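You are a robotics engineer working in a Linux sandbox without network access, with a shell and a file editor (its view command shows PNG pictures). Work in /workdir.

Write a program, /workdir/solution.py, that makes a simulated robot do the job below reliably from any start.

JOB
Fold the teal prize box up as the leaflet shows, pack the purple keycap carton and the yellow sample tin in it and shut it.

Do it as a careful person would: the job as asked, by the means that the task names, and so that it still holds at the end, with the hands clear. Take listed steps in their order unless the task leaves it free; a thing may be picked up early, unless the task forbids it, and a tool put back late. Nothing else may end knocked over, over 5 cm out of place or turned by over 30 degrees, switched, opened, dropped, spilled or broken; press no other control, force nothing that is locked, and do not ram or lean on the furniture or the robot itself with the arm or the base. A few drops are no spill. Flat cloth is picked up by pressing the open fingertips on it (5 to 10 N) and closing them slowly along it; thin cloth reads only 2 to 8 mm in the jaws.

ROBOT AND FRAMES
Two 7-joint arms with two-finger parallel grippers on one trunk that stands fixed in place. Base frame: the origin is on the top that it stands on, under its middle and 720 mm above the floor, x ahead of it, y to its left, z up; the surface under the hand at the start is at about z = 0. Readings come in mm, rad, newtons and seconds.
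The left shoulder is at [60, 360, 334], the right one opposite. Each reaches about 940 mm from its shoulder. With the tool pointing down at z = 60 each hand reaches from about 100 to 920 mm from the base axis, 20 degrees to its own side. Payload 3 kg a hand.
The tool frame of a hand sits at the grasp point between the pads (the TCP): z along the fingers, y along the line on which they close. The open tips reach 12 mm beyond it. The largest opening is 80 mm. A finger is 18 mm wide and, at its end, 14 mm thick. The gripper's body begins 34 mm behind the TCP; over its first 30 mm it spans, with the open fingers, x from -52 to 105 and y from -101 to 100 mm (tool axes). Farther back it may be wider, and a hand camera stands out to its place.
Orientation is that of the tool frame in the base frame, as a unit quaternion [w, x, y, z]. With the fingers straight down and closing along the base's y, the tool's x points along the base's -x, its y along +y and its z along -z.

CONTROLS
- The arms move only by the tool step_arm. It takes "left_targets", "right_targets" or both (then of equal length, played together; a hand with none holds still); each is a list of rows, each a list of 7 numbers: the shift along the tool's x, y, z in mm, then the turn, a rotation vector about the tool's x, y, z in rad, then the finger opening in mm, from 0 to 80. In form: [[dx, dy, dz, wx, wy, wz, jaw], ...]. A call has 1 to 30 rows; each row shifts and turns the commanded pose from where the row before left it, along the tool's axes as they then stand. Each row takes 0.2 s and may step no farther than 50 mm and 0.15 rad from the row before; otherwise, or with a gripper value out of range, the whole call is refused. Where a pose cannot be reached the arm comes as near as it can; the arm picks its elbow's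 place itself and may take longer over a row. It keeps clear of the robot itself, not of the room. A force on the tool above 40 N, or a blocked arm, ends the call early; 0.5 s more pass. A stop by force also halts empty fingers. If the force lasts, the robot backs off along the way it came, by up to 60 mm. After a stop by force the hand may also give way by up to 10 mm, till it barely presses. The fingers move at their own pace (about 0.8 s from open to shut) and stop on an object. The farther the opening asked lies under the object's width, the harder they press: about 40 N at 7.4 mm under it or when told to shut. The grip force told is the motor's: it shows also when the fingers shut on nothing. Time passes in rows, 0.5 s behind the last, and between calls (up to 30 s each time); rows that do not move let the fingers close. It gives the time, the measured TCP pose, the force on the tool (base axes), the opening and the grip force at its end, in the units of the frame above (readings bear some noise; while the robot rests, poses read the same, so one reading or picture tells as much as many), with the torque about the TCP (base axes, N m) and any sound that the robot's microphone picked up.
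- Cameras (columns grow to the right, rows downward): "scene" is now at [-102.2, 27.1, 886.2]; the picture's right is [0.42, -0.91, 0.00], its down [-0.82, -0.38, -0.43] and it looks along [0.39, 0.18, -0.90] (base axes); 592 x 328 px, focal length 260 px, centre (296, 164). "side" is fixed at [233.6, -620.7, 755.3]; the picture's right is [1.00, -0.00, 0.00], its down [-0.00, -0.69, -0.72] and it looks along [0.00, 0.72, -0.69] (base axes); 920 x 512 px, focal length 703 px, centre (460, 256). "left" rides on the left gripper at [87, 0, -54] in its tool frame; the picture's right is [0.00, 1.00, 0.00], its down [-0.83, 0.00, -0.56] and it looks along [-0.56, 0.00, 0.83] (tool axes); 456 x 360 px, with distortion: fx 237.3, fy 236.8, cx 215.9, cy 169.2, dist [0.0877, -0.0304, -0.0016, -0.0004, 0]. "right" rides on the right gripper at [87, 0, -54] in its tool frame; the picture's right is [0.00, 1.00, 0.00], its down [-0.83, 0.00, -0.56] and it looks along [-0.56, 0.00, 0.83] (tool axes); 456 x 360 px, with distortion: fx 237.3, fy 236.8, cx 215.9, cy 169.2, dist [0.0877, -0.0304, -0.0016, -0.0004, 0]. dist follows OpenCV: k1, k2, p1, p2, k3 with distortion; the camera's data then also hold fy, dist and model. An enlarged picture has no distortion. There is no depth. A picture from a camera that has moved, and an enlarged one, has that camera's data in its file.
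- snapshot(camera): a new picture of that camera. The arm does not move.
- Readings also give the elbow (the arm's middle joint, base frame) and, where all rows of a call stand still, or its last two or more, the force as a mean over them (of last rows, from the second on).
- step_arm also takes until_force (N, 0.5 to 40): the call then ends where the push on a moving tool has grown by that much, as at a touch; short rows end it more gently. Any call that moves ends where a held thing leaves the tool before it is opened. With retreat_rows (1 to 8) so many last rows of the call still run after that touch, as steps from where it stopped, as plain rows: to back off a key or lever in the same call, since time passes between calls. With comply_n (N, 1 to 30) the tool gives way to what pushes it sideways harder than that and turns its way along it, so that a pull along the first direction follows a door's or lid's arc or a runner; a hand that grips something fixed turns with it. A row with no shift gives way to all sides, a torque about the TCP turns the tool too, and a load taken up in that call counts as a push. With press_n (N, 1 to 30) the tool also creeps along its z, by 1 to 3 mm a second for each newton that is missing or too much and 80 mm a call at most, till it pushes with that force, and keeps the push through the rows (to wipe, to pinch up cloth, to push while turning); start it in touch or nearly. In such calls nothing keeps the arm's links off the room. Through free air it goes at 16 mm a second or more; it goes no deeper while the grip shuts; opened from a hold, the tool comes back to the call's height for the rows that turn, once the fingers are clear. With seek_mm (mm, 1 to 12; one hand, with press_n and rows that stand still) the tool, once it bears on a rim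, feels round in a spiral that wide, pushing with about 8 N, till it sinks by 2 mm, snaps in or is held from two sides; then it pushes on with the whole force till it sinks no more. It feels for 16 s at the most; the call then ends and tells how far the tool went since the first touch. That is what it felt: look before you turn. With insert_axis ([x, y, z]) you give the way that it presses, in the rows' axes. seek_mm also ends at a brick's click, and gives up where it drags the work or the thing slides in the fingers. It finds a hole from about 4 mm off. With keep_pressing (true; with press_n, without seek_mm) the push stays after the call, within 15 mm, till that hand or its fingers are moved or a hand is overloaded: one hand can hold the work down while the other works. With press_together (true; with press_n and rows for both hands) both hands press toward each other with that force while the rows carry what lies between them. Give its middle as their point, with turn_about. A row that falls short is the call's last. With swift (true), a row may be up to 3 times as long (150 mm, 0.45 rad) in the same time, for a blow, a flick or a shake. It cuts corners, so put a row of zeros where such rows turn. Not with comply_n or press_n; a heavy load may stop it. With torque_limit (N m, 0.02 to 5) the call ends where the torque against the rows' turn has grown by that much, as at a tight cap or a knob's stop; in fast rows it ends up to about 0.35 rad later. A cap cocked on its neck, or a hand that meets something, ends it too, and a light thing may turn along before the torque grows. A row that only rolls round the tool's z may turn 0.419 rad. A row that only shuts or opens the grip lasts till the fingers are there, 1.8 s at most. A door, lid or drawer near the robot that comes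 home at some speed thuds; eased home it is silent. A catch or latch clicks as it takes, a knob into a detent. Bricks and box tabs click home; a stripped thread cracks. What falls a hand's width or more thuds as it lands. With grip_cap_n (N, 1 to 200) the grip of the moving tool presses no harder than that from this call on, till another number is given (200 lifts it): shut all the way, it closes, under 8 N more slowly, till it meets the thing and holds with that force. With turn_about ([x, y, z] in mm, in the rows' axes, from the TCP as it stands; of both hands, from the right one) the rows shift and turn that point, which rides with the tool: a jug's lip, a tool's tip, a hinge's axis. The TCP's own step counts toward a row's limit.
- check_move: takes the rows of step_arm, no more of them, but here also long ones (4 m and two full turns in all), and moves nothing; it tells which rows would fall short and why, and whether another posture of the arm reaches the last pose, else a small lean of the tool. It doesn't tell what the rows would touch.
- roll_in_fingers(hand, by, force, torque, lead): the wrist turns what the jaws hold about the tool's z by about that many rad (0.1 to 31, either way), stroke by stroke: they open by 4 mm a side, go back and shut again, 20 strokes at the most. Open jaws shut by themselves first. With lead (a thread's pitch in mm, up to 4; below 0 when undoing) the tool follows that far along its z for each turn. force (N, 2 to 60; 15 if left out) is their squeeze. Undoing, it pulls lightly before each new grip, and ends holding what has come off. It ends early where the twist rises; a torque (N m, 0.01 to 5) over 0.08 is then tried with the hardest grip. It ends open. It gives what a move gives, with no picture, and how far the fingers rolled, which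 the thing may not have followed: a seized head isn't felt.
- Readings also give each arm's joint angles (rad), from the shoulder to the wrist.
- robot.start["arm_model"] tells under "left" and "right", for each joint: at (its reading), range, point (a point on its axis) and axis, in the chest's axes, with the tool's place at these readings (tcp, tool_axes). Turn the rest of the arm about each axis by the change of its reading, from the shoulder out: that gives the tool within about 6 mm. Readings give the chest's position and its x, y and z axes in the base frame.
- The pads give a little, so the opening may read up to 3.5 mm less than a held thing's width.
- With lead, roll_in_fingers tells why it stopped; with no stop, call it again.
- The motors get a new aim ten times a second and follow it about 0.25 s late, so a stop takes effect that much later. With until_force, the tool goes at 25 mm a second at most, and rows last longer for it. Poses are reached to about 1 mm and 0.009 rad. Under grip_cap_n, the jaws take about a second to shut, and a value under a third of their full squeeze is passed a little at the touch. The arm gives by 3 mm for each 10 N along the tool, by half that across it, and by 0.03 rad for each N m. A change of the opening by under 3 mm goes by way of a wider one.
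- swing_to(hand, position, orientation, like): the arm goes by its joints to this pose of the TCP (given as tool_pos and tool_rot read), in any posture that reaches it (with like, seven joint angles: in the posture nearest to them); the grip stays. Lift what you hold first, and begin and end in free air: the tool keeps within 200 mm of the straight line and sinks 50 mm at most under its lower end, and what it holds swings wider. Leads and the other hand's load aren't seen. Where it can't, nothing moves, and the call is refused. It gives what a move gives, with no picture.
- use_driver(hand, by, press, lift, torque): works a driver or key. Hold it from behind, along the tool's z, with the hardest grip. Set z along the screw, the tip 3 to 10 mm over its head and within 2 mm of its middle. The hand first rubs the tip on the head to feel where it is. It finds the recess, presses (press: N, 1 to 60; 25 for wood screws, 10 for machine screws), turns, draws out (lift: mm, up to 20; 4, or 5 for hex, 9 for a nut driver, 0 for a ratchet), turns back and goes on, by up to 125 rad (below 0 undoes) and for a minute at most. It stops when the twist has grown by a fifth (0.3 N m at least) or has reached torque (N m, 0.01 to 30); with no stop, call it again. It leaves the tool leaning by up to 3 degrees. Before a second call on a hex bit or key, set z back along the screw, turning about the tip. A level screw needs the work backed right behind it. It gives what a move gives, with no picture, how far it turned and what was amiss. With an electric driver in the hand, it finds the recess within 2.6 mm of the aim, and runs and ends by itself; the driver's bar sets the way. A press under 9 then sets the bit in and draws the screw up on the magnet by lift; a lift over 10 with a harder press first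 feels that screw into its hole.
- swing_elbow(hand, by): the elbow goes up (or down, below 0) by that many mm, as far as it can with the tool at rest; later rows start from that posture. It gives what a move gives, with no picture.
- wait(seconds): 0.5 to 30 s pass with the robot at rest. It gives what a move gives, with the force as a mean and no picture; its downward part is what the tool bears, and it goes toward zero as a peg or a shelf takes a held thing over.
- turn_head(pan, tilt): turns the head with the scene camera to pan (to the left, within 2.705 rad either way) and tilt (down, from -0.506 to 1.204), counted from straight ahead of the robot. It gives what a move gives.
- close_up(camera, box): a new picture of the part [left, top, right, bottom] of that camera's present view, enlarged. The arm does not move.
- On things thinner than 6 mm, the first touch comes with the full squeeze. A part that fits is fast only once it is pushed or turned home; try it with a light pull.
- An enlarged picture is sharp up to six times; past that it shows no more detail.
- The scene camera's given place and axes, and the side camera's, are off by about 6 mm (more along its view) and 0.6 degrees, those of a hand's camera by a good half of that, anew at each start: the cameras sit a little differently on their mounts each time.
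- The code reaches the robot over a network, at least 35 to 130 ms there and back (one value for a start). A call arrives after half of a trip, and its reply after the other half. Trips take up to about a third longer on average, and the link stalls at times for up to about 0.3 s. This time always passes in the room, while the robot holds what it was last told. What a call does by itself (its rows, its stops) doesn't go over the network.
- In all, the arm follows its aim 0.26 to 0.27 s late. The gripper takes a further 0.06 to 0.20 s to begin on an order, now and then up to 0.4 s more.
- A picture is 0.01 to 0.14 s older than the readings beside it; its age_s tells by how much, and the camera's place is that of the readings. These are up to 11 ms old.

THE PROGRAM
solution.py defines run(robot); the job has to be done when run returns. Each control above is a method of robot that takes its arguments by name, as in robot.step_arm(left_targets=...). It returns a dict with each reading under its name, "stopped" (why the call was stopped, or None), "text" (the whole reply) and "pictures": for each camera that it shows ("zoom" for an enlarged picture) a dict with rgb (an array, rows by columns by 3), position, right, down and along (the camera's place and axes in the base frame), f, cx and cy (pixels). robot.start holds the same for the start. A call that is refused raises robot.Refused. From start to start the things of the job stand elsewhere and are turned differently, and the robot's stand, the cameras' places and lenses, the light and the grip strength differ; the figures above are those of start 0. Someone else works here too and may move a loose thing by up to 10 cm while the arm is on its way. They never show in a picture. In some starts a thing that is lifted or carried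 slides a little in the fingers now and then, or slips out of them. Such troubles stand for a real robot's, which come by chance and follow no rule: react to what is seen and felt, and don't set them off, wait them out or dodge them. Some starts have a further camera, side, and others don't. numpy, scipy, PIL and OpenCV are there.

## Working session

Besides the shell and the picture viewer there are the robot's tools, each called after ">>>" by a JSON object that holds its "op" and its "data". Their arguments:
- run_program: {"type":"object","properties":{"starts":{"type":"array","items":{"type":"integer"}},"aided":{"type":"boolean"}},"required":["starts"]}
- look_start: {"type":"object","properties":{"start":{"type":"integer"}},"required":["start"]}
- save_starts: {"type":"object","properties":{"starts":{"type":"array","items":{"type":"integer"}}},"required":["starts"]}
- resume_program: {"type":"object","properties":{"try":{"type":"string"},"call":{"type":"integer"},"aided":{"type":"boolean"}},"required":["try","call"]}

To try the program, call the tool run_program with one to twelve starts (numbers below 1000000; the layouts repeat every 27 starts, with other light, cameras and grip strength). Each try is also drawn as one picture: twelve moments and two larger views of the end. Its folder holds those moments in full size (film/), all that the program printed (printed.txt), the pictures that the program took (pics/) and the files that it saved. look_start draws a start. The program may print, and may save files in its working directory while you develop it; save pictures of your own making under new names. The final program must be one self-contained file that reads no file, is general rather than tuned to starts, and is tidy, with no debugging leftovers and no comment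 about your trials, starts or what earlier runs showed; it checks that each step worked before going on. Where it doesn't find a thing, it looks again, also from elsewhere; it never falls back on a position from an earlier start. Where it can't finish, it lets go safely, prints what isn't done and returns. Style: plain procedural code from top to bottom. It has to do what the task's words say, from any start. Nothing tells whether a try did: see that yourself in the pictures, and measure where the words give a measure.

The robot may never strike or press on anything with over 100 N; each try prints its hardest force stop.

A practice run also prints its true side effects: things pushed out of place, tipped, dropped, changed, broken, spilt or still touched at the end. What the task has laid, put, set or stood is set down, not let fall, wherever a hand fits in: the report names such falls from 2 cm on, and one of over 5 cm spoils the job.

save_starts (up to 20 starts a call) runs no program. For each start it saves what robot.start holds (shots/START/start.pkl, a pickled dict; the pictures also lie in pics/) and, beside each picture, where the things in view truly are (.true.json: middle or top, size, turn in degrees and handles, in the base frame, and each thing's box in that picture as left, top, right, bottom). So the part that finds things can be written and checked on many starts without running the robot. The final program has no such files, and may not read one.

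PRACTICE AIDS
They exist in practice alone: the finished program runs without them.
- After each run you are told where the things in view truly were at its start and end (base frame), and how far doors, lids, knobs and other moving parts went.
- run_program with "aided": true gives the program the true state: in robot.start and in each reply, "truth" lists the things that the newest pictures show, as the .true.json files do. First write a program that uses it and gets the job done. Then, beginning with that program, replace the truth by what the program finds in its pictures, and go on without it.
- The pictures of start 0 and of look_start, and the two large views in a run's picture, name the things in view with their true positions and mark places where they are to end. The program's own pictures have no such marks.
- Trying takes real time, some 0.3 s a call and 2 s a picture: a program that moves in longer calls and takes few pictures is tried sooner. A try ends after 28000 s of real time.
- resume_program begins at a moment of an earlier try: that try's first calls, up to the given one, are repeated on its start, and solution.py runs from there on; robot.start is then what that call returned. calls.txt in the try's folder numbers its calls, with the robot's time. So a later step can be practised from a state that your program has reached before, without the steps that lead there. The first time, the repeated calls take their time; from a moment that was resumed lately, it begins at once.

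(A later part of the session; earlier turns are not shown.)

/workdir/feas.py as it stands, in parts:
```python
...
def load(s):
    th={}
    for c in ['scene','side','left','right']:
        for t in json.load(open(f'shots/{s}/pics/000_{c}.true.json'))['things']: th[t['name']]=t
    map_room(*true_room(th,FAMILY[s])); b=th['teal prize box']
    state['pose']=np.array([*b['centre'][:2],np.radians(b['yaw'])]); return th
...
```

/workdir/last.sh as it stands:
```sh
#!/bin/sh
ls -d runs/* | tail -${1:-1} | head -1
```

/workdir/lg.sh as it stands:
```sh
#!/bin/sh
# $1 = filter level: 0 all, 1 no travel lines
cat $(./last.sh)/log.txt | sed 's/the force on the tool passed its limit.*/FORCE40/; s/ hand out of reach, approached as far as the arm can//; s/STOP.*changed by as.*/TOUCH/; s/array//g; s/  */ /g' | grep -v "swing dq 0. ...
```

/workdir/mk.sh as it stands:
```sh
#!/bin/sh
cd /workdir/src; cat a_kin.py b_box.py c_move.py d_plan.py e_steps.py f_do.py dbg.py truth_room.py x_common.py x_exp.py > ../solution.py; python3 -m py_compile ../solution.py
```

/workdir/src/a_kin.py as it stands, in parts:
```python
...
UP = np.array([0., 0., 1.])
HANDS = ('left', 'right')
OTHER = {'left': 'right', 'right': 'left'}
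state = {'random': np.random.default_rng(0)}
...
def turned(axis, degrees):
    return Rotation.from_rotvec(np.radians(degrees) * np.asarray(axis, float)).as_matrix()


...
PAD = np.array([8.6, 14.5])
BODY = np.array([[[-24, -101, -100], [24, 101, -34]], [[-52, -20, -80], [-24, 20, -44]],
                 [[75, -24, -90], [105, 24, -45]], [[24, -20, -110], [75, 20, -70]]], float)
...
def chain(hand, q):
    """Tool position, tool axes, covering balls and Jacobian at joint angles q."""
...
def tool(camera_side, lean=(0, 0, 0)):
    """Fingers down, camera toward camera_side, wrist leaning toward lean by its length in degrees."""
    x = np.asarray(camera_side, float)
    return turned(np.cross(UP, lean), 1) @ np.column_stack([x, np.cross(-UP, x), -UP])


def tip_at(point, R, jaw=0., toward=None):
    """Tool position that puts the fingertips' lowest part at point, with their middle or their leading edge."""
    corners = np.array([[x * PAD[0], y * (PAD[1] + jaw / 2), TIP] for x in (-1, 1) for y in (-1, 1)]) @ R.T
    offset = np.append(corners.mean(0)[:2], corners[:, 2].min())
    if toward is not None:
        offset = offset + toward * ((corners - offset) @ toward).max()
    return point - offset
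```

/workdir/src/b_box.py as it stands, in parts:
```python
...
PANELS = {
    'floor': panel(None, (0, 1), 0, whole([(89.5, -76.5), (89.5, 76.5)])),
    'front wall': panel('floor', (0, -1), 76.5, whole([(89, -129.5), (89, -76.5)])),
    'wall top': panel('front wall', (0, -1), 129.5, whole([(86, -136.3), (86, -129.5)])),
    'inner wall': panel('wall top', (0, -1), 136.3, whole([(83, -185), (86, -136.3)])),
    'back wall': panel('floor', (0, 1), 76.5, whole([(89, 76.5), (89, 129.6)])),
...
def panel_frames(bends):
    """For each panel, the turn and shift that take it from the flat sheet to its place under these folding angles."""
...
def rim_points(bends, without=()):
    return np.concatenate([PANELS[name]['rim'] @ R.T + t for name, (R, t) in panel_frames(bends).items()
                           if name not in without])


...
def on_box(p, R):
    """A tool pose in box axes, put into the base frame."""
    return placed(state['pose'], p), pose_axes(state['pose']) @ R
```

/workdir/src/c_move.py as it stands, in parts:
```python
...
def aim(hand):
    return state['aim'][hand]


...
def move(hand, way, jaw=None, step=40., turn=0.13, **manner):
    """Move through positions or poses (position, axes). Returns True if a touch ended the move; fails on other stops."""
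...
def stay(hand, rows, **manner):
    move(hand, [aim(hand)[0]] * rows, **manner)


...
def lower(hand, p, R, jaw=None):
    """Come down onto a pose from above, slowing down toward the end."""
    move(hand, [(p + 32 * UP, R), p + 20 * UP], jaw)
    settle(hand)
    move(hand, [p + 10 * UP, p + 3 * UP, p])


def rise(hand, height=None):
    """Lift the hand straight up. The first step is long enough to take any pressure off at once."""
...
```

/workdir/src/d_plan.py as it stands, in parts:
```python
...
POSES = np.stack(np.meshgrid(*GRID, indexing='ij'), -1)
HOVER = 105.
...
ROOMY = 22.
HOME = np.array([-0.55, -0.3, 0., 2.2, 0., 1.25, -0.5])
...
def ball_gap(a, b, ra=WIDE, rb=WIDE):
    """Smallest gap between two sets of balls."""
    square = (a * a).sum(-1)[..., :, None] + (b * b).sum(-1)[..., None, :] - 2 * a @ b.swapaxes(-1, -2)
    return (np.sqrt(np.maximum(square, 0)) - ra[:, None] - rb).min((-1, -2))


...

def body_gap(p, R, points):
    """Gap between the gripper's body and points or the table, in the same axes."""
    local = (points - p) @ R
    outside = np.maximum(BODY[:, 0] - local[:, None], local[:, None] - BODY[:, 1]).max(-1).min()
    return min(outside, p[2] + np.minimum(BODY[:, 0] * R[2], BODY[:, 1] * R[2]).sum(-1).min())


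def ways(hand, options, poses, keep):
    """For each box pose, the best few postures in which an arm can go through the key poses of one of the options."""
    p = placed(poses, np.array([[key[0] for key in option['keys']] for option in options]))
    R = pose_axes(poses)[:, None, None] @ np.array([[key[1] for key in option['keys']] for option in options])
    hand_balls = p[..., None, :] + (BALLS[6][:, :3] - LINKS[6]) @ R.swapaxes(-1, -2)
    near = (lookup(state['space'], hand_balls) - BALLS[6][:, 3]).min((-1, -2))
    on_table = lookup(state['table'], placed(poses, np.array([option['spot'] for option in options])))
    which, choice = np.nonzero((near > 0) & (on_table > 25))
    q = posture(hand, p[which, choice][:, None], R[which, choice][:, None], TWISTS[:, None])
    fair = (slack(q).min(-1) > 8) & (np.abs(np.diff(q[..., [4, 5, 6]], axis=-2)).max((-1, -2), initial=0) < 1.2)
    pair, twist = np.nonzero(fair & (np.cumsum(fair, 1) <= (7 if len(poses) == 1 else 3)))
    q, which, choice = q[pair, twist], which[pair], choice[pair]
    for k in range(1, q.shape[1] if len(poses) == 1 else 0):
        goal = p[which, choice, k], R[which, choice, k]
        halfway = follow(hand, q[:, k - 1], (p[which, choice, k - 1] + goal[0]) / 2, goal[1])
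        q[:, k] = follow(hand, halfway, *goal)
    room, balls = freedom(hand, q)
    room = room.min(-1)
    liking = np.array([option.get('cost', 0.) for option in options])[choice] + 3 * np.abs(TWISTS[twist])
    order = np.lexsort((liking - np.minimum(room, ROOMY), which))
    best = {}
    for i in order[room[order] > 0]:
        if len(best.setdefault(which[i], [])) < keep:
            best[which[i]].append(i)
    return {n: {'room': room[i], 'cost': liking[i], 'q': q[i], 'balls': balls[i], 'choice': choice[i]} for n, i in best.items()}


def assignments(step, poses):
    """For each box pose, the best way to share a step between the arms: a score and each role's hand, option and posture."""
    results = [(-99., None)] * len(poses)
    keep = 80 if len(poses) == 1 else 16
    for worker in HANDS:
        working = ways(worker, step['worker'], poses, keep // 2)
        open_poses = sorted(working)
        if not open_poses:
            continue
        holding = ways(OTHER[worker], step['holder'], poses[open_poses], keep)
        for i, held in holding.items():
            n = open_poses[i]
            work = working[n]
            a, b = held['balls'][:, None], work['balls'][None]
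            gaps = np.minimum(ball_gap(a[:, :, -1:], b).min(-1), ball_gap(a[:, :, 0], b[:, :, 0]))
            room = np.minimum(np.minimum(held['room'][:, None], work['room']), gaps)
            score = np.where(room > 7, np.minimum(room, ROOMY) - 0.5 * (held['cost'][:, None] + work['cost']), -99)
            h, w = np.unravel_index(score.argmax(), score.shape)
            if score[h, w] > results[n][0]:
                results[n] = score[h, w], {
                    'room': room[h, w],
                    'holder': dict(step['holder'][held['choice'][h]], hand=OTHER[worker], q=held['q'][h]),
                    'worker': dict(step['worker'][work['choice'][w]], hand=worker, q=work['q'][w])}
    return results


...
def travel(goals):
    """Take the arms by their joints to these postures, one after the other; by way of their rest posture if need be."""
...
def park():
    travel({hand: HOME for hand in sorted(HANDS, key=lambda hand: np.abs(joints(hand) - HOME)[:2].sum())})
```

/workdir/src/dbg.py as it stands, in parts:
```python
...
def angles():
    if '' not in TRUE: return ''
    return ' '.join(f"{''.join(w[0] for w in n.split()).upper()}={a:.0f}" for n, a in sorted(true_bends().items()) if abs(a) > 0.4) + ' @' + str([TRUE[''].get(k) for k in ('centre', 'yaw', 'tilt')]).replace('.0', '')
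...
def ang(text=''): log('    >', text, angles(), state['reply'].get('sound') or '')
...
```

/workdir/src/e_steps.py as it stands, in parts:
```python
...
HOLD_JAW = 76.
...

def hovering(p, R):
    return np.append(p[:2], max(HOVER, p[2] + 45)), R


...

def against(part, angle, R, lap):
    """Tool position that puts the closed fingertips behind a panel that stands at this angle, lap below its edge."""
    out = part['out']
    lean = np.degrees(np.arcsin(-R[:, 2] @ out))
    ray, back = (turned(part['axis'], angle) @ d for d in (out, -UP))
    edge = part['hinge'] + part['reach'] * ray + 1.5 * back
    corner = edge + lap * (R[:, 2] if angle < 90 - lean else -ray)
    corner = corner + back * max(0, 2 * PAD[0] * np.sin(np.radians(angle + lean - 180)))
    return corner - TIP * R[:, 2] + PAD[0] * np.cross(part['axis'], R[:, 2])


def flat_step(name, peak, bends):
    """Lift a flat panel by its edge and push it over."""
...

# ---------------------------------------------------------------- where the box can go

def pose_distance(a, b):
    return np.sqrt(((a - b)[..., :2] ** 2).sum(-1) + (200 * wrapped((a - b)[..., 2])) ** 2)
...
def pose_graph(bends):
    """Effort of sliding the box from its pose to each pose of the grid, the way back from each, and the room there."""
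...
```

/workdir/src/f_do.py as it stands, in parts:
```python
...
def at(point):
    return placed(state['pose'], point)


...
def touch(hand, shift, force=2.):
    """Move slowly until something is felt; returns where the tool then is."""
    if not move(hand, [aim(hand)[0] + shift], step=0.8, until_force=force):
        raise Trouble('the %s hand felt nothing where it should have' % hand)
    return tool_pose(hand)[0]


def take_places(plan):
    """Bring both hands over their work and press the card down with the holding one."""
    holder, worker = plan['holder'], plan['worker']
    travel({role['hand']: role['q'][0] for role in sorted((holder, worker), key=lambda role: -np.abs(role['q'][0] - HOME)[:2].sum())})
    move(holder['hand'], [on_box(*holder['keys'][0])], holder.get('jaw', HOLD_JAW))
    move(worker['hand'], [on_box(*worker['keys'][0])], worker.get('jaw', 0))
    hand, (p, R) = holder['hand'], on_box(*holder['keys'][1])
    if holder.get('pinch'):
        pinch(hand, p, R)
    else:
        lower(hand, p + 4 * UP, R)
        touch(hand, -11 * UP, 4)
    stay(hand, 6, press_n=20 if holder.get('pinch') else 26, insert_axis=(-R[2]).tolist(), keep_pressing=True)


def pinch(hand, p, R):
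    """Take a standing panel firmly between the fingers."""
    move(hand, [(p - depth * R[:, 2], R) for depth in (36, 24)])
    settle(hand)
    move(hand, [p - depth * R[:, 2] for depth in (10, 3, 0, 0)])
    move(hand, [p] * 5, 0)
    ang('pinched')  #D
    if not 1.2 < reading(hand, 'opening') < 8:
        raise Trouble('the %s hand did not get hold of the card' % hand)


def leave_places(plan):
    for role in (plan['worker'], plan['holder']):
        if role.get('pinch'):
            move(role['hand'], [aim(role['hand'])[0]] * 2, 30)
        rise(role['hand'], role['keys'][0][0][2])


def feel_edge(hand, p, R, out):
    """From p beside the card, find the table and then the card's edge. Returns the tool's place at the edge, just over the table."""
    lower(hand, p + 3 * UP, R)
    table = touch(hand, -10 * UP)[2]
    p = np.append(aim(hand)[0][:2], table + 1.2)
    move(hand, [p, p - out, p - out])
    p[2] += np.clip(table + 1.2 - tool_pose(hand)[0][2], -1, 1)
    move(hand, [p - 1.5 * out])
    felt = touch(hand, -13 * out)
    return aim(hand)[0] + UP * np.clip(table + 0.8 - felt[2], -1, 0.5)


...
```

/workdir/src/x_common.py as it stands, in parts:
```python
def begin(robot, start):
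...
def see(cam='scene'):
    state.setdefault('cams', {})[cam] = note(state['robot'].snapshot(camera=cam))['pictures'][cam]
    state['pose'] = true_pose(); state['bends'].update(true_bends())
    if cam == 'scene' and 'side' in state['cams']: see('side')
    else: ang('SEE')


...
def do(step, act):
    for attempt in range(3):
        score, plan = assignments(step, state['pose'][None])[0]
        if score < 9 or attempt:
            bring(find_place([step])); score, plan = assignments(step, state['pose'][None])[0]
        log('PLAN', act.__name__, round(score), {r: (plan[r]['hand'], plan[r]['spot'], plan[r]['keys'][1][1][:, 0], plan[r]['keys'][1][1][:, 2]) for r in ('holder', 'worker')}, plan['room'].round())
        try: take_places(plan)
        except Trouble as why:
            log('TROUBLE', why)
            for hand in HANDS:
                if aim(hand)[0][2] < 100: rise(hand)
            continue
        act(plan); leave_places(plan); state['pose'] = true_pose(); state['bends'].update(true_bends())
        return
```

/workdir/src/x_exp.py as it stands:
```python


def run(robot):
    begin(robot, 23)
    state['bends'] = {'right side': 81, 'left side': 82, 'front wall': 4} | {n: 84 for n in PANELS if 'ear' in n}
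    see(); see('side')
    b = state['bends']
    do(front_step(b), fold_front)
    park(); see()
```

View /workdir/runs/044_start23/film.png

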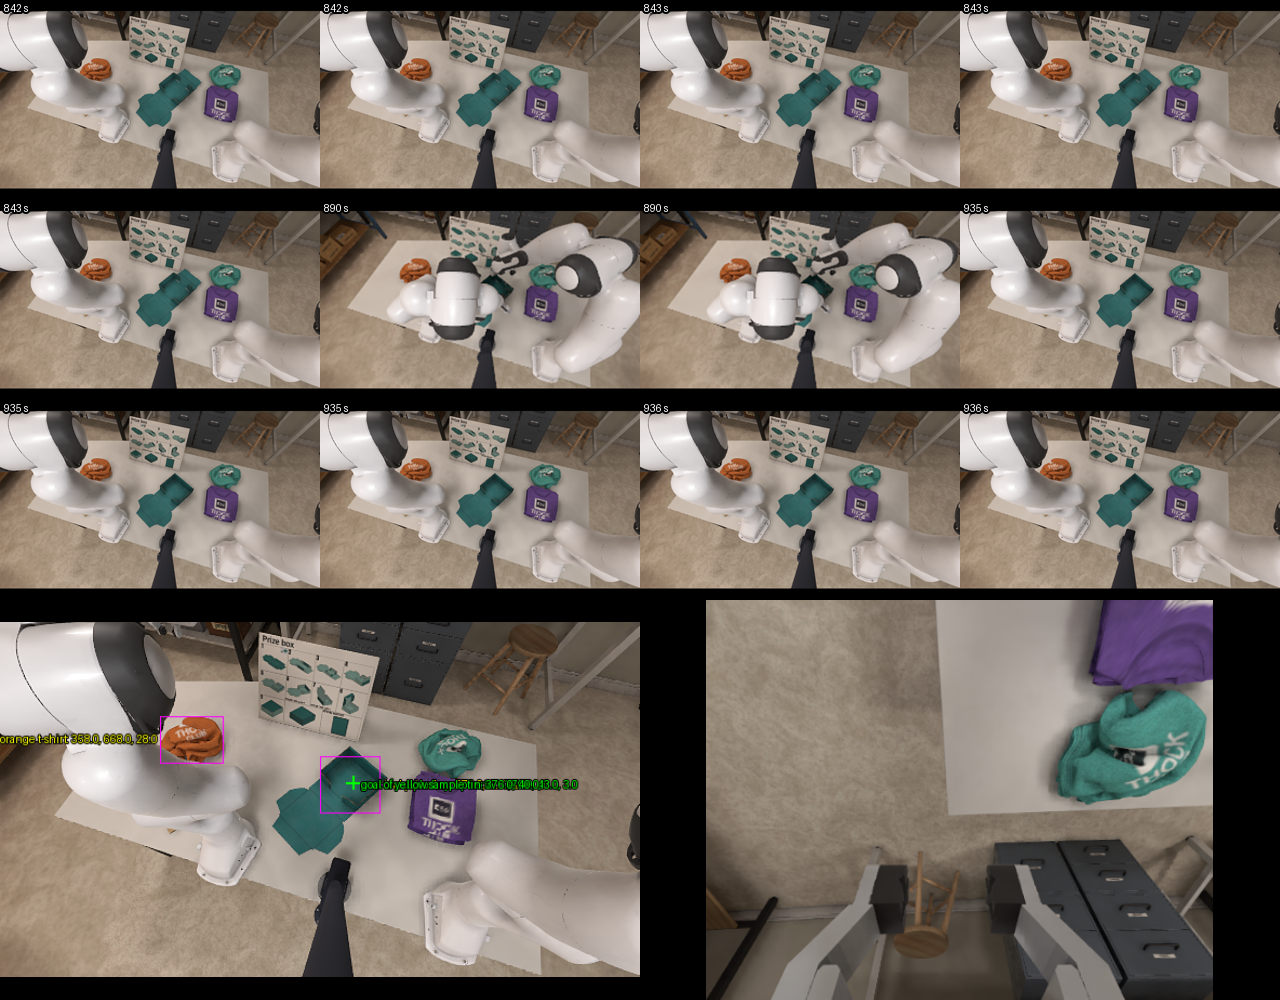

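```bash
cd /workdir && cat runs/044_start23/printed.txt | tail -20; tail -5 runs/044_start23/calls.txt | cut -c1-200; ls runs/00*/pics | head -40; cat feas.py feas1.py
```

```text
449 930.2 s swing_to
450 932.7 s swing_to
451 935.3 s swing_to
452 935.4 s snapshot
453 935.5 s snapshot
runs/003_start22/pics:
000_left.json
000_left.png
000_right.json
000_right.png
000_scene.json
000_scene.png
000_side.json
000_side.png

runs/004_start22/pics:
000_left.json
000_left.png
000_right.json
000_right.png
000_scene.json
000_scene.png
000_side.json
000_side.png
003_scene.json
003_scene.png
004_zoom.json
004_zoom.png

runs/005_start22/pics:
000_left.json
000_left.png
000_right.json
000_right.png
000_scene.json
000_scene.png
000_side.json
000_side.png
003_scene.json
003_scene.png
004_zoom.json
004_zoom.png
005_zoom.json
005_zoom.png
006_zoom.json
import sys,json,time
exec(''.join(open('src/'+f).read() for f in ['a_kin.py','b_box.py','c_move.py','d_plan.py','e_steps.py','truth_room.py']))
np.set_printoptions(precision=1,suppress=True,linewidth=200)
def load(s):
    th={}
    for c in ['scene','side','left','right']:
        for t in json.load(open(f'shots/{s}/pics/000_{c}.true.json'))['things']: th[t['name']]=t
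    map_room(*true_room(th,FAMILY[s])); b=th['teal prize box']
    state['pose']=np.array([*b['centre'][:2],np.radians(b['yaw'])]); return th
def steps():
    b={}; out=[]
    def add(n,st): out.append((n,st,dict(b)))
    add('fw',flat_step('front wall',50,b))
    add('Rs',flat_step('right side',132,b)); add('Ls',flat_step('left side',132,b))
    add('Rw0',flat_step('right lid wing',170,b)); add('Lw0',flat_step('left lid wing',170,b)); add('fl0',flat_step('lid flap',170,b))
    b['front wall']=20; b['right side']=76; add('Ls2',flat_step('left side',132,b)); b['left side']=76
    for n in ('right front ear','left front ear','right back ear','left back ear'): add(n[0]+n.split()[1][0]+'e',ear_step(n,b)); b[n]=85
    add('front',front_step(b)); b.update({n:90 for n in PANELS if any(w in n for w in('side','ear','front wall','top','inner'))})
    add('Rw',flat_step('right lid wing',170,b)); b['right lid wing']=100; add('Lw',flat_step('left lid wing',170,b)); b['left lid wing']=100
    add('fl',flat_step('lid flap',170,b))
    return out
if __name__=='__main__':
  ST=steps(); print([(n,len(s['holder']),len(s['worker'])) for n,s,b in ST])
  for s in map(int,sys.argv[1:]):
    t=time.time(); load(s); print('start',s,state['pose'],'room %.1fs'%(time.time()-t))
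    for n,st,b in ST:
        t=time.time(); here=assignments(st,state['pose'][None])[0]; t1=time.time()
        eff,bef,room=pose_graph(b); t2=time.time()
        I=np.nonzero((room>8)&np.isfinite(eff))[0]; P=POSES.reshape(-1,3)
        J=np.random.default_rng(0).permutation(I)[:400]
        res=assignments(st,P[J]); sc=np.array([r[0] for r in res]); rm=np.array([r[1]['room'] if r[1] else -9 for r in res])
        k=np.argmax(sc-eff[J]/60) if len(J) else 0
        print(f'  {n:6} here {here[0]:4.0f} free {len(I):5} ok {(rm>2).mean():.2f} good {(rm>14).mean():.2f} best {sc[k]:4.0f} room {rm[k]:3.0f} eff {eff[J][k]:4.0f}',P[J][k]*[1,1,57.3],'t %.1f %.1f %.1f'%(t1-t,t2-t1,time.time()-t2))
exec(open('/workdir/feas.py').read().split("if __name__")[0])
def flat2(name,peak,bends,shift,wide):
    part = PANELS[name]
    out, side = part['out'], part['axis']
    middle = part['hinge'] * [1, 1, 0] + (16 * V if 'wing' in name else 0)+shift*side
    part = dict(part, hinge=middle + 1.5 * UP, reach=108.5 if name == 'front wall' else part['reach'])
    depth = middle @ out - (PANELS[part['parent']]['outline'] @ out).min()
    spots = [middle - out * d for d in (depth - 13, depth - 36, depth - 60)]
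    workers = []
    for facing in (out, -out)+((side,-side) if wide>1 else ()):
      for lean in (LEAN,0) if wide else (LEAN,):
        upright, leaning = tool(facing), tool(facing, out * lean)
        p = tip_at(middle + out * (part['reach'] + 6), upright, toward=-out)
        keys = [hovering(p, upright), (p, upright), (against(part, 50, upright, 0) - 5 * out, upright), (against(part, 25, leaning, 10), leaning),(against(part, peak, leaning, 15), leaning)]
        workers.append({'keys': keys, 'spot': p * [1, 1, 0], 'facing': facing, 'part': part, 'peak': peak})
    H=holder_options(spots, -out, bends, (out, -out))
    if wide:
        for a in (30,-30,60,-60,90,-90):
            d=turned(UP,a)@-out
            H+=holder_options([s+out*45*abs(np.sin(np.radians(a))) for s in spots[:2]],d,bends,(d,-d),(0,25))
    return {'holder': H, 'worker': workers}
N=[('right side',132,(0,45,-45)),('left side',132,(0,45,-45)),('right lid wing',168,(0,)),('left lid wing',168,(0,)),('lid flap',168,(0,35,-35))]
if __name__=='__main__':
  for s in range(27):
    load(s); line=f'{s:2} {FAMILY[s]} '
    for wide in (0,1,2):
        for n,pk,sh in N:
            r=max([(lambda a:a[1]['room'] if a[1] else -9)(assignments(flat2(n,pk,{},x,wide),state['pose'][None])[0]) for x in (sh if wide else (0,))])
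            line+=' %3.0f'%r if r>0 else '   .'
        line+='  |'
    print(line,flush=True)
```

```bash
cd /workdir && ls runs/005_start22/pics runs/004_start22/pics | grep zoom.png; cat runs/044_start23/full.txt | tail -40 | cut -c1-300; cat mont.py
```

```text
004_zoom.png
004_zoom.png
005_zoom.png
006_zoom.png
007_zoom.png
008_zoom.png
009_zoom.png
010_zoom.png
left_elbow: [53.4, 258.2, 642.4]
right_tool_pos: [453.6, -601.3, 406.6]
right_tool_rot: [-0.004, 0.026, 1.0, 0.003]
right_contact_force: [0.4, 0.9, -0.3]
right_wrist_torque: [0.01, -0.03, -0.03]
right_opening: 30.1
right_grip_force: 0.0
right_joint angles: [-0.527, -0.3, -0.021, 2.201, -0.005, 1.25, -0.494]
right_elbow: [45.9, -352.6, 659.9]
chest position: [0.1, -0.0, 334.1]
chest axes: [[1.0, 0.0, 0.0], [0.0, 1.0, 0.0], [0.0, 0.0, 1.0]]
head pan, tilt: [0.3, 1.148]
stops so far: 1, the hardest at 40 N 

t: 935.3
left_tool_pos: [453.6, 602.0, 407.2]
left_tool_rot: [-0.002, -0.024, 1.0, -0.002]
left_contact_force: [0.2, 0.6, -0.7]
left_wrist_torque: [0.0, 0.01, 0.0]
left_opening: 29.7
left_grip_force: 0.2
left_joint angles: [-0.539, -0.302, -0.01, 2.201, -0.002, 1.248, -0.501]
left_elbow: [49.5, 354.1, 660.8]
right_tool_pos: [453.6, -601.2, 406.6]
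right_tool_rot: [-0.003, 0.025, 1.0, 0.002]
right_contact_force: [-0.8, -0.6, -0.3]
right_wrist_torque: [0.03, -0.02, 0.02]
right_opening: 30.1
right_grip_force: 0.0
right_joint angles: [-0.527, -0.3, -0.021, 2.201, -0.005, 1.25, -0.494]
right_elbow: [45.9, -352.6, 659.9]
chest position: [0.1, -0.0, 334.1]
chest axes: [[1.0, 0.0001, 0.0], [-0.0001, 1.0, 0.0], [0.0, 0.0, 1.0]]
head pan, tilt: [0.3, 1.148]
stops so far: 1, the hardest at 40 N 

taken 

taken 

import sys,cv2,numpy as np,glob
def mont(files,cols,out,scale=1):
    I=[cv2.imread(f) for f in files]
    H=max(i.shape[0] for i in I);W=max(i.shape[1] for i in I)
    J=[]
    for f,i in zip(files,I):
        k=min(H/i.shape[0],W/i.shape[1]); i=cv2.resize(i,None,fx=k,fy=k) if k!=1 else i
        j=np.zeros((H,W,3),np.uint8); j[:i.shape[0],:i.shape[1]]=i[:H,:W]; cv2.putText(j,f.split('/')[-1][:-4],(3,14),0,0.5,(0,0,255),1); J.append(j)
    while len(J)%cols: J.append(np.zeros((H,W,3),np.uint8))
    M=np.vstack([np.hstack(J[i:i+cols]) for i in range(0,len(J),cols)])
    if scale!=1: M=cv2.resize(M,None,fx=scale,fy=scale,interpolation=cv2.INTER_AREA)
    cv2.imwrite(out,M); print(M.shape,len(files))
if __name__=='__main__':
    mont(sys.argv[3:],int(sys.argv[1]),'tmp/a.png',float(sys.argv[2]))
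```

View /workdir/runs/005_start22/pics/004_zoom.png

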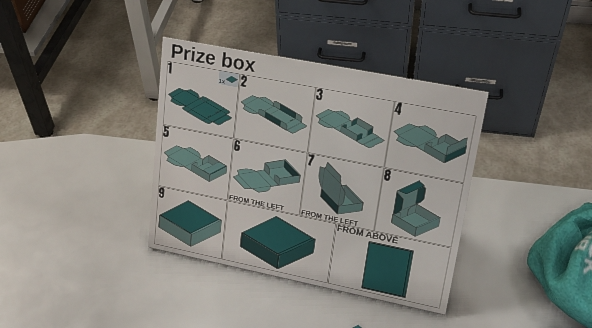

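```bash
cd /workdir
python3 - <<'EOF'
import re
p='src/d_plan.py'; s=open(p).read()
old=s[s.index("        holding = ways(OTHER[worker]"):s.index("        for i, held in holding.items():")]
new='''        if 'holder' not in step:
            for n, work in working.items():
                room = np.minimum(work['room'], ball_gap(work['balls'], chain(OTHER[worker], HOME)[2]).min(-1))
                score = np.where(room > 7, np.minimum(room, ROOMY) - 0.5 * work['cost'], -99)
                w = score.argmax()
                if score[w] > results[n][0]:
                    results[n] = score[w], {'worker': dict(step['worker'][work['choice'][w]], hand=worker, q=work['q'][w])}
            continue
'''+old
s=s.replace(old,new).replace("                    'room': room[h, w],\n","")
open(p,'w').write(s)

p='src/e_steps.py'; s=open(p).read()
a=s.index("def hovering"); b=s.index("def against")
s=s[:a]+'''def hovering(p, R, height=None):
    return np.append(p[:2], max(height or HOVER, p[2] + 45)), R


def about_back(point, angle):
    """A point turned about the back wall's crease, the way that the back wall folds."""
    part = PANELS['back wall']
    return part['hinge'] + turned(part['axis'], angle) @ (point - part['hinge'])


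def holder_options(spots, away, bends, facings, leans=(0, 15, 28, 42)):
    """Ways to press the card onto the table with open fingertips, leaning away from the other hand.

    Once the back wall is creased, the lid stands in the air: the fingers rock it down, and the tray rises meanwhile.
    """
    raised = bends.get('back wall', 0.)
    F, t = panel_frames(bends)['lid']
    walls = (rim_points(bends) - t) @ F
    options = []
    for spot in spots:
        for facing in facings:
            for lean in leans:
                R = tool(facing, away * lean)
                p = tip_at(spot + 3 * UP, R, HOLD_JAW)
                if abs(R[2, 1]) < 0.01 and body_gap(p, R, walls, HOLD_JAW) > 2:
                    contact = spot + 3 * UP + (p - tip_at(spot + 3 * UP, R, HOLD_JAW, V)) * [0, 1, 0]
                    arc = [p + about_back(contact, angle) - contact for angle in np.arange(raised + 10, 5, -5)] if raised > 12 else []
                    options.append({'keys': [hovering((arc + [p])[0], R, hover_over(bends)), (p, R)], 'spot': spot, 'arc': arc,
                                    'cost': lean / 6})
    return options


def hover_over(bends):
    return max(HOVER, rim_points(bends)[:, 2].max() + 35)


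'''+s[b:]
s=s.replace("keys = [hovering(p, upright), (p, upright), (against","keys = [hovering(p, upright, hover_over(bends)), (p, upright), (against")
a=s.index("\n\n# ---------------------------------------------------------------- where the box can go")
s=s[:a]+'''

def tipped(p, R, angle):
    """A tool pose that rides with the tray while that is tipped onto its back."""
    return about_back(p, -angle), turned(PANELS['back wall']['axis'], -angle) @ R


def back_step(bends):
    """One hand holds the tray by a side and tips it over; the table then pushes the back wall up against the ears."""
    walls = rim_points(bends, ('left side', 'right side'))
    options = []
    for sign in (1, -1):
        for facing in (V, -V):
            for v, lean in ((-42, 40), (-42, 25), (-42, 10), (-10, 28), (-10, 12)):
                R = tool(facing, -lean * V)
                p = np.array([sign * 89.5, v, 47.])
                keys = [tipped(p, R, angle) for angle in (0, 30, 60, 89)]
                if body_gap(p, R, np.vstack([walls, rim_points(bends)[:, :] * [1, 1, 1]])) > 2 and body_gap(*keys[-1], walls[-1:] * 9) > 12:
                    options.append({'keys': [hovering(p, R), *keys], 'spot': 130 * V, 'jaw': 44, 'cost': abs(lean - 30) / 6})
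    return {'worker': options}


def on_lid(back, lid, R, lap):
    """Tool position that puts the closed fingertips behind the lid, lap from its front edge, at these folding angles."""
    part = PANELS['lid']
    return against(dict(part, hinge=about_back(part['hinge'], back)), back + lid, R, lap)


def lid_step(bends):
    """One hand holds the tray by a side while the other pushes the lid over."""
    walls = rim_points(bends)
    workers, holders = [], []
    for facing in (V, -V):
        for lean in (20, 35):
            R = tool(facing, lean * V)
            keys = [(on_lid(back, lid, R, 18), R) for back, lid in ((bends['back wall'], 0), (65, 20), (88, 50), (90, 90))]
            workers.append({'keys': [hovering(keys[0][0] + 25 * V, R, hover_over(bends)), *keys[:3]], 'spot': np.zeros(3), 'cost': lean / 6})
        for sign in (1, -1):
            for lean in (28, 42):
                R = tool(facing, -lean * V)
                p = np.array([sign * 89.5, -42, 47.])
                if body_gap(p, R, walls) > 2:
                    holders.append({'keys': [hovering(p, R), (p, R)], 'spot': np.zeros(3), 'pinch': True, 'jaw': 44, 'cost': (42 - lean) / 4})
    return {'holder': holders, 'worker': workers}
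'''+s[a:]
open(p,'w').write(s)

p='src/d_plan.py'; s=open(p).read()
a=s.index("def body_gap"); b=s.index("def ways")
s=s[:a]+'''def body_gap(p, R, points, jaw=None):
    """Gap between the gripper's body and points or the table, in the same axes. With jaw, the fingers count for points that stand up."""
    local = (points - p) @ R
    outside = np.maximum(BODY[:, 0] - local[:, None], local[:, None] - BODY[:, 1]).max(-1).min()
    if jaw is not None:
        beside = np.abs(local[points[:, 2] > 12] - [0, 0, -11]) - [PAD[0] + 3, jaw / 2 + PAD[1] + 3, 23]
        outside = min(outside, beside.max(-1).min(initial=99))
    return min(outside, p[2] + np.minimum(BODY[:, 0] * R[2], BODY[:, 1] * R[2]).sum(-1).min())


'''+s[b:]
open(p,'w').write(s)
EOF
cat > tmp/t5.py <<'EOF'
import sys; exec(open('/workdir/feas.py').read().split("if __name__")[0])
b={n:90 for n in PANELS if any(w in n for w in('side','ear','front wall','top','inner'))}
S=[('back',back_step(b),dict(b))]; b['back wall']=36
S.append(('Rw',flat_step('right lid wing',168,b),dict(b))); b['right lid wing']=100
S.append(('Lw',flat_step('left lid wing',168,b),dict(b))); b['left lid wing']=100
S.append(('fl',flat_step('lid flap',170,b),dict(b))); b['lid flap']=100
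S.append(('lid',lid_step(b),dict(b)))
for n,s,_ in S: print(n,len(s['worker']),[(o['spot'][:2].round().tolist(),o['keys'][1][1][:,0].round(1).tolist()) for o in s.get('holder',[])])
for s in map(int,sys.argv[1:]):
    load(s); print('start',s)
    for n,st,b in S:
        eff,bef,room=pose_graph(b)
        I=np.nonzero((room>8)&np.isfinite(eff))[0]; P=POSES.reshape(-1,3)
        J=np.random.default_rng(0).permutation(I)[:400]
        sc=np.array([r[0] for r in assignments(st,P[J])])
        print(f'  {n:6} free {len(I):5} ok {(sc>0).mean():.2f} good {(sc>12).mean():.2f} best {sc.max():4.0f}', 'here %.0f'%assignments(st,np.array([[378,40,1.06]]))[0][0])
EOF
python3 tmp/t5.py 23 24 11
```

```text
back 18 []
Rw 2 [([-72.0, 216.0], [1.0, 0.0, 0.0]), ([-72.0, 216.0], [1.0, 0.0, 0.3]), ([-72.0, 216.0], [0.9, 0.0, 0.5]), ([-72.0, 216.0], [0.7, 0.0, 0.7]), ([-72.0, 216.0], [-1.0, 0.0, 0.0]), ([-72.0, 216.0], [-1.0, 0.0, -0.3]), ([-72.0, 216.0], [-0.9, 0.0, -0.5]), ([-49.0, 216.0], [1.0, 0.0, 0.0]), ([-49.0, 216.0], [1.0, 0.0, 0.3]), ([-49.0, 216.0], [0.9, 0.0, 0.5]), ([-49.0, 216.0], [0.7, 0.0, 0.7]), ([-49.0, 216.0], [-1.0, 0.0, 0.0]), ([-49.0, 216.0], [-1.0, 0.0, -0.3]), ([-49.0, 216.0], [-0.9, 0.0, -0.5]), ([-25.0, 216.0], [1.0, 0.0, 0.0]), ([-25.0, 216.0], [1.0, 0.0, 0.3]), ([-25.0, 216.0], [0.9, 0.0, 0.5]), ([-25.0, 216.0], [0.7, 0.0, 0.7]), ([-25.0, 216.0], [-1.0, 0.0, 0.0]), ([-25.0, 216.0], [-1.0, 0.0, -0.3]), ([-25.0, 216.0], [-0.9, 0.0, -0.5])]
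Lw 2 [([49.0, 216.0], [-1.0, 0.0, 0.0]), ([49.0, 216.0], [1.0, 0.0, 0.0]), ([25.0, 216.0], [-1.0, 0.0, 0.0]), ([25.0, 216.0], [-1.0, 0.0, 0.3]), ([25.0, 216.0], [1.0, 0.0, 0.0]), ([25.0, 216.0], [1.0, 0.0, -0.3]), ([25.0, 216.0], [0.9, 0.0, -0.5])]
fl 2 [([0.0, 143.0], [0.0, 1.0, 0.0]), ([0.0, 143.0], [0.0, -1.0, 0.0]), ([0.0, 166.0], [0.0, 1.0, 0.0]), ([0.0, 166.0], [0.0, 1.0, 0.3]), ([0.0, 166.0], [0.0, 0.9, 0.5]), ([0.0, 166.0], [0.0, -1.0, 0.0]), ([0.0, 166.0], [0.0, -1.0, -0.3]), ([0.0, 166.0], [0.0, -0.9, -0.5]), ([0.0, 190.0], [0.0, 1.0, 0.0]), ([0.0, 190.0], [0.0, 1.0, 0.3]), ([0.0, 190.0], [0.0, 0.9, 0.5]), ([0.0, 190.0], [0.0, 0.7, 0.7]), ([0.0, 190.0], [0.0, -1.0, 0.0]), ([0.0, 190.0], [0.0, -1.0, -0.3]), ([0.0, 190.0], [0.0, -0.9, -0.5])]
lid 4 [([0.0, 0.0], [0.0, 0.9, 0.5]), ([0.0, 0.0], [0.0, 0.7, 0.7]), ([0.0, 0.0], [0.0, 0.9, 0.5]), ([0.0, 0.0], [0.0, 0.7, 0.7]), ([0.0, 0.0], [0.0, -0.9, -0.5]), ([0.0, 0.0], [0.0, -0.7, -0.7]), ([0.0, 0.0], [0.0, -0.9, -0.5]), ([0.0, 0.0], [0.0, -0.7, -0.7])]
start 23
  back   free  6474 ok 0.38 good 0.32 best   22 here 21
  Rw     free  4413 ok 0.17 good 0.13 best   22 here -99
  Lw     free  4807 ok 0.15 good 0.13 best   22 here -99
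  fl     free  5346 ok 0.16 good 0.13 best   22 here -99
  lid    free  6118 ok 0.37 good 0.22 best   20 here -99
start 24
  back   free  4021 ok 0.37 good 0.29 best   22 here 21
  Rw     free  2760 ok 0.12 good 0.10 best   22 here -99
  Lw     free  3113 ok 0.08 good 0.06 best   22 here -99
  fl     free  3567 ok 0.15 good 0.12 best   22 here -99
  lid    free  4255 ok 0.36 good 0.20 best   20 here -99
start 11
  back   free  3671 ok 0.38 good 0.33 best   22 here 8/workdir/tmp/t5.py:16: RuntimeWarning: Mean of empty slice.
  print(f'  {n:6} free {len(I):5} ok {(sc>0).mean():.2f} good {(sc>12).mean():.2f} best {sc.max():4.0f}', 'here %.0f'%assignments(st,np.array([[378,40,1.06]]))[0][0])
numpy/_core/_methods.py:144: RuntimeWarning: invalid value encountered in scalar divide
  ret = ret.dtype.type(ret / rcount)
Traceback (most recent call last):
  File "/workdir/tmp/t5.py", line 16, in <module>
    print(f'  {n:6} free {len(I):5} ok {(sc>0).mean():.2f} good {(sc>12).mean():.2f} best {sc.max():4.0f}', 'here %.0f'%assignments(st,np.array([[378,40,1.06]]))[0][0])
                                                                                           ~~~~~~^^
ValueError: zero-size array to reduction operation maximum which has no identity
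```

```bash
cd /workdir && python3 - <<'EOF'
p='src/f_do.py'; s=open(p).read()
a=s.index("def take_places"); b=s.index("def pinch")
s=s[:a]+'''def take_places(plan):
    """Bring the hands over their work, and hold the card down with the holding one."""
    goals = {role['hand']: role['q'][0] for role in sorted(plan.values(), key=lambda role: -np.abs(role['q'][0] - HOME)[:2].sum())}
    travel({hand: HOME for hand in HANDS if hand not in goals} | goals)
    for name, role in plan.items():
        move(role['hand'], [on_box(*role['keys'][0])], role.get('jaw', HOLD_JAW if name == 'holder' else 0))
    if 'holder' not in plan:
        return
    holder = plan['holder']
    hand, (p, R) = holder['hand'], on_box(*holder['keys'][1])
    if holder.get('pinch'):
        pinch(hand, p, R)
    else:
        if holder['arc']:
            move(hand, list(at(np.array(holder['arc']))) + [p + 8 * UP] * 2 + [p + 4 * UP])
            ang('rocked')  #D
        else:
            lower(hand, p + 4 * UP, R)
        touch(hand, -11 * UP, 4)
    stay(hand, 6, press_n=holder.get('press', 26), insert_axis=(-R[2]).tolist(), keep_pressing=True)


'''+s[b:]
a=s.index("def leave_places"); b=s.index("def feel_edge")
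s=s[:a]+'''def leave_places(plan):
    for name in ('worker', 'holder')[:len(plan)]:
        role = plan[name]
        hand = role['hand']
        if role.get('pinch'):
            move(hand, [aim(hand)[0]] * 2, 30)
        if role.get('arc'):
            move(hand, list(at(np.array(role['arc'][::-1]))))
        rise(hand, role['keys'][0][0][2])


'''+s[b:]
s+='''

def fold_back(plan):
    """Tip the tray onto its back and set it down again, which leaves the back wall and the lid raised."""
    role = plan['worker']
    hand, (p, R) = role['hand'], role['keys'][1]
    pinch(hand, *on_box(p, R))
    for low, high in ((0, 44), (44, 89), (89, 40), (40, 0)):
        move(hand, [on_box(*tipped(p, R, angle)) for angle in np.linspace(low, high, 10)])
        ang(high)  #D
    move(hand, [aim(hand)[0]] * 2, 30)
    ang('done')  #D


def shut_lid(plan):
    """Push the lid over the tray, take the holding hand away, and press the lid home."""
    role, holder = plan['worker'], plan['holder']
    hand, R = role['hand'], role['keys'][1][1]
    raised = state['bends']['back wall']

    def behind(total, gap=0.):
        back = np.interp(total, [raised, 85, 135, 160], [raised, 66, 86, 88])
        return at(on_lid(back, total - back, R, 18) + gap * V)

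    move(hand, [behind(raised, 25) + 30 * UP, behind(raised - 4, 14), behind(raised, 6)], step=20)
    for low, high in ((raised, 85), (85, 115), (115, 135)):
        move(hand, [behind(total) for total in np.arange(low, high + 1, 3)])
        ang(high)  #D
    other = holder['hand']
    p, S = on_box(*holder['keys'][1])
    move(other, [aim(other)[0]] * 2, 30)
    move(other, [p - 25 * S[:, 2], p - 110 * S[:, 2]])
    ang('free')  #D
    for low, high in ((135, 150), (150, 160), (160, 165), (165, 170), (170, 180)):
        move(hand, [behind(total) for total in np.arange(low, high + 1, 2)])
        ang(high)  #D
    stay(hand, 8, press_n=15, insert_axis=(-R[2]).tolist())
    ang('pressed')  #D
'''
open(p,'w').write(s)
p='src/e_steps.py'; s=open(p).read()
s=s.replace("'pinch': True, 'jaw': 44,","'pinch': True, 'jaw': 44, 'press': 20,",1).replace("'pinch': True, 'jaw': 44, 'cost': (42","'pinch': True, 'jaw': 44, 'press': 6, 'cost': (42")
s=s.replace("""    walls = rim_points(bends, ('left side', 'right side'))
    options = []
    for sign in (1, -1):
        for facing in (V, -V):""","""    walls = rim_points(bends)
    options = []
    for sign in (1, -1):
        for facing in (V, -V):""").replace("body_gap(p, R, np.vstack([walls, rim_points(bends)[:, :] * [1, 1, 1]])) > 2 and body_gap(*keys[-1], walls[-1:] * 9) > 12","body_gap(p, R, walls) > 2 and body_gap(*keys[-1], PANELS['lid']['rim']) > 12")
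open(p,'w').write(s)
p='src/x_common.py'; s=open(p).read()
s=s.replace("for r in ('holder', 'worker')}, plan['room'].round())","for r in plan})")
open(p,'w').write(s)
open('src/x_exp.py','w').write('''

def run(robot):
    begin(robot, 23)
    state['bends'] = {n: 90 for n in PANELS if any(w in n for w in ('side', 'ear', 'front wall', 'top', 'inner'))}
    see(); see('side')
    b = state['bends']
    do(back_step(b), fold_back)
    park(); see()
    do(flat_step('right lid wing', 168, b), fold_flat)
    park(); see()
''')
EOF
./mk.sh
```

```text
(no output)
```

>>> {"op": "resume_program", "data": {"try": "044_start23", "call": 453, "aided": true}}

```text
start 23: the program ran to its end; ended at 1065 s after 66 calls; force stops 0; side effects: none; picture: runs/045_start23/film.png
truly, at the start (base frame, mm): teal prize box middle [121.0, 161.0, 2.0], turned -83.0 degrees; purple keycap carton middle [94.0, 625.0, 16.0], turned -34.0 degrees; teal prize box inside top [122.0, 161.0, 3.0], turned -83.0 degrees; yellow sample tin middle [162.0, 579.0, 16.0], turned -34.0 degrees; prizes board middle [121.0, 593.0, 4.0], turned -34.0 degrees; leaflet middle [648.0, 267.0, 133.0], turned -90.0 degrees; teal prize box right lid wing middle [336.0, 80.0, 2.0], turned to 0.0 degrees (shut 90.0, open 0.0); teal prize box lid flap middle [413.0, 195.0, 2.0], turned to -0.0 degrees (shut 90.0, open 0.0); orange t-shirt middle [358.0, 668.0, 28.0]; teal t-shirt middle [606.0, -289.0, 28.0]; teal prize box lid middle [321.0, 184.0, 2.0], turned to -0.0 degrees (shut 90.0, open 0.0); folded purple t-shirt middle [370.0, -281.0, 31.0], turned -89.0 degrees; teal prize box right back ear middle [236.0, 57.0, 2.0], turned to 0.0 degrees (shut 90.0, open 0.0); folded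 purple t-shirt middle [364.0, -276.0, 10.0], turned -91.0 degrees
truly, at the end (base frame, mm): teal prize box middle [501.0, -41.0, 2.0], turned 60.0 degrees; purple keycap carton middle [94.0, 625.0, 16.0], turned -34.0 degrees; teal prize box inside top [499.0, -40.0, 3.0], turned 60.0 degrees; yellow sample tin middle [162.0, 579.0, 16.0], turned -34.0 degrees; orange t-shirt middle [358.0, 668.0, 28.0]
truly, parts that move: teal prize box right lid wing turns from 90 (shut) to 0 (open) degrees: 0 at the start, 0 to 157.4 on the way, 92.4 at the end; teal prize box lid flap turns from 90 (shut) to 0 (open) degrees: -0 at the start, -0 to 0.3 on the way, 0.3 at the end; teal prize box lid turns from 90 (shut) to 0 (open) degrees: -0 at the start, -1.9 to 8.3 on the way, -0.8 at the end; teal prize box right back ear turns from 90 (shut) to 0 (open) degrees: 0 at the start, 0 to 89 on the way, 84.5 at the end; teal prize box inner wall turns from 90 (shut) to 0 (open) degrees: 0.5 at the start, -0.5 to 108.8 on the way, 89.1 at the end; teal prize box wall top turns from 90 (shut) to 0 (open) degrees: -0.6 at the start, -0.6 to 97.3 on the way, 90.1 at the end; teal prize box front wall turns from 90 (shut) to 0 (open) degrees: 5.6 at the start, 5.6 to 90.7 on the way, 89.5 at the end; teal prize box left front ear turns from 90 (shut) to 0 (open) degrees: 83.8 at the start, 83.8 to 93.9 on the way, 89.6 at the end
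```

```bash
cd /workdir; ./lg.sh 1 200 | sed 's/FW=[0-9]* IW=[0-9]* //; s/LFE=[0-9]* //; s/RFE=[0-9]* //; s/WT=[0-9]* //'; tail -3 runs/045*/calls.txt
```

```text
 > SEE @[[378, 40, 2], 61, 0] 
 > SEE @[[378, 40, 2], 61, 0] 
PLAN fold_back 21 {'worker': ('right', ([ 0., 130., 0.]), ([ 0. , -0.8, -0.6]), ([ 0. , 0.6, -0.8]))}
 > pinched LBE=82 LS=90 RBE=85 RS=89 @[[378, 40, 2], 61, 0] 
 > 44 BW=28 LBE=83 LS=89 L=8 RBE=85 RS=89 @[[353, 55, 54], 60, 36] 
 t953 r [-87.7 122.4 126.7] e [1.8 2.5 5.9] F [-2.3 2.1 19.5] j 2.4 
 > 89 BW=81 LBE=89 LS=89 RBE=89 RS=89 @[[306, 82, 77], 60, 81] 
 > 40 BW=30 LBE=84 LS=89 RBE=85 RS=89 @[[355, 54, 50], 61, 32] 
 t958 r [-88.4 -41.9 50.1] e [1.1 0.1 3.1] F [ 0.4 4.2 13.2] j 2.3 
 > 0 BW=24 LBE=83 LS=90 L=-1 RBE=85 RS=89 @[[374, 44, 9], 61, 6] 
 > done BW=22 LBE=84 LS=89 L=-2 RBE=85 RS=89 @[[374, 45, 2], 61, 0] 
 > SEE BW=22 LBE=84 LS=89 L=-2 RBE=85 RS=89 @[[374, 45, 2], 61, 0] 
PLACE [500. -40. 60.] 22.0 167.03756661068965 78
SLIDE left left side 7 [500. -40. 60.]
 t978 l swing dq 0.10 e [-0.3 -0.4 -0.1] 
 > pinched BW=22 LBE=84 LS=90 L=-2 RBE=85 RS=89 @[[374, 44, 2], 61, 0] 
 > let go BW=22 LBE=84 LS=90 L=-2 RBE=85 RS=89 @[[501, -41, 2], 60, 0] 
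 > SEE BW=22 LBE=84 LS=90 L=-2 RBE=85 RS=89 @[[501, -41, 2], 60, 0] 
PLAN fold_flat 21 {'holder': ('right', ([-72. , 215.5, 0. ]), ([-1., 0., 0.]), ([ 0., 0., -1.])), 'worker': ('left', ([143.1, 215.5, 0. ]), ([1., 0., 0.]), ([ 0., 0., -1.]))}
 > rocked BW=22 LBE=84 LS=90 L=-2 RBE=85 RS=89 @[[497, -38, 27], 60, 19] 
 t1016 r [-72.4 215.1 15.1] e [-0.4 -0.4 0. ] F [-5. -0.3 24.1] j 75.9 
 edge error 1.7171895224735705
 t1026 l [138.5 215.1 13.3] e [ 5.7 -0.4 0.3] F [15.9 1.1 0.1] j 0.0 
 t1028 l [137.4 214.9 22.4] e [ 5.7 -0.6 -0.3] F [18.8 -0.2 0.5] j 0.0 
 > 15 BW=22 LBE=84 LS=90 RBE=85 RLW=12 RS=89 @[[496, -38, 30], 60, 22] 
 t1031 l [125.6 215. 45.2] e [ 5.7 -0.5 3.7] F [15.7 2.2 11. ] j 0.0 
 > lifted BW=22 LBE=84 LS=90 RBE=85 RLW=45 RS=89 @[[496, -38, 30], 60, 22] 
 > rest BW=22 LBE=84 LS=90 RBE=85 RLW=18 RS=89 @[[496, -38, 30], 60, 22] 
 t1037 l [113.6 213.8 36.1] e [ 1.8 -1.7 1. ] F [4.1 0.4 0.4] j 0.0 
 > 70 BW=22 LBE=84 LS=90 RBE=84 RLW=64 RS=89 @[[496, -38, 30], 60, 22] 
 t1041 l [ 73.5 213.8 21.6] e [ 1.6 -1.7 1.8] F [1.3 0.3 3.8] j 0.0 
 > peak BW=22 LBE=83 LS=90 RBE=84 RLW=157 RS=89 @[[496, -38, 30], 60, 22] 
 > done BW=22 LBE=83 LS=90 RBE=84 RLW=92 RS=89 @[[496, -38, 30], 60, 22] 
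 > SEE BW=22 LBE=83 LS=90 L=-1 RBE=84 RLW=92 RS=89 @[[501, -41, 2], 60, 0] 
517 1064.3 s swing_to
518 1064.4 s snapshot
519 1064.5 s snapshot
```

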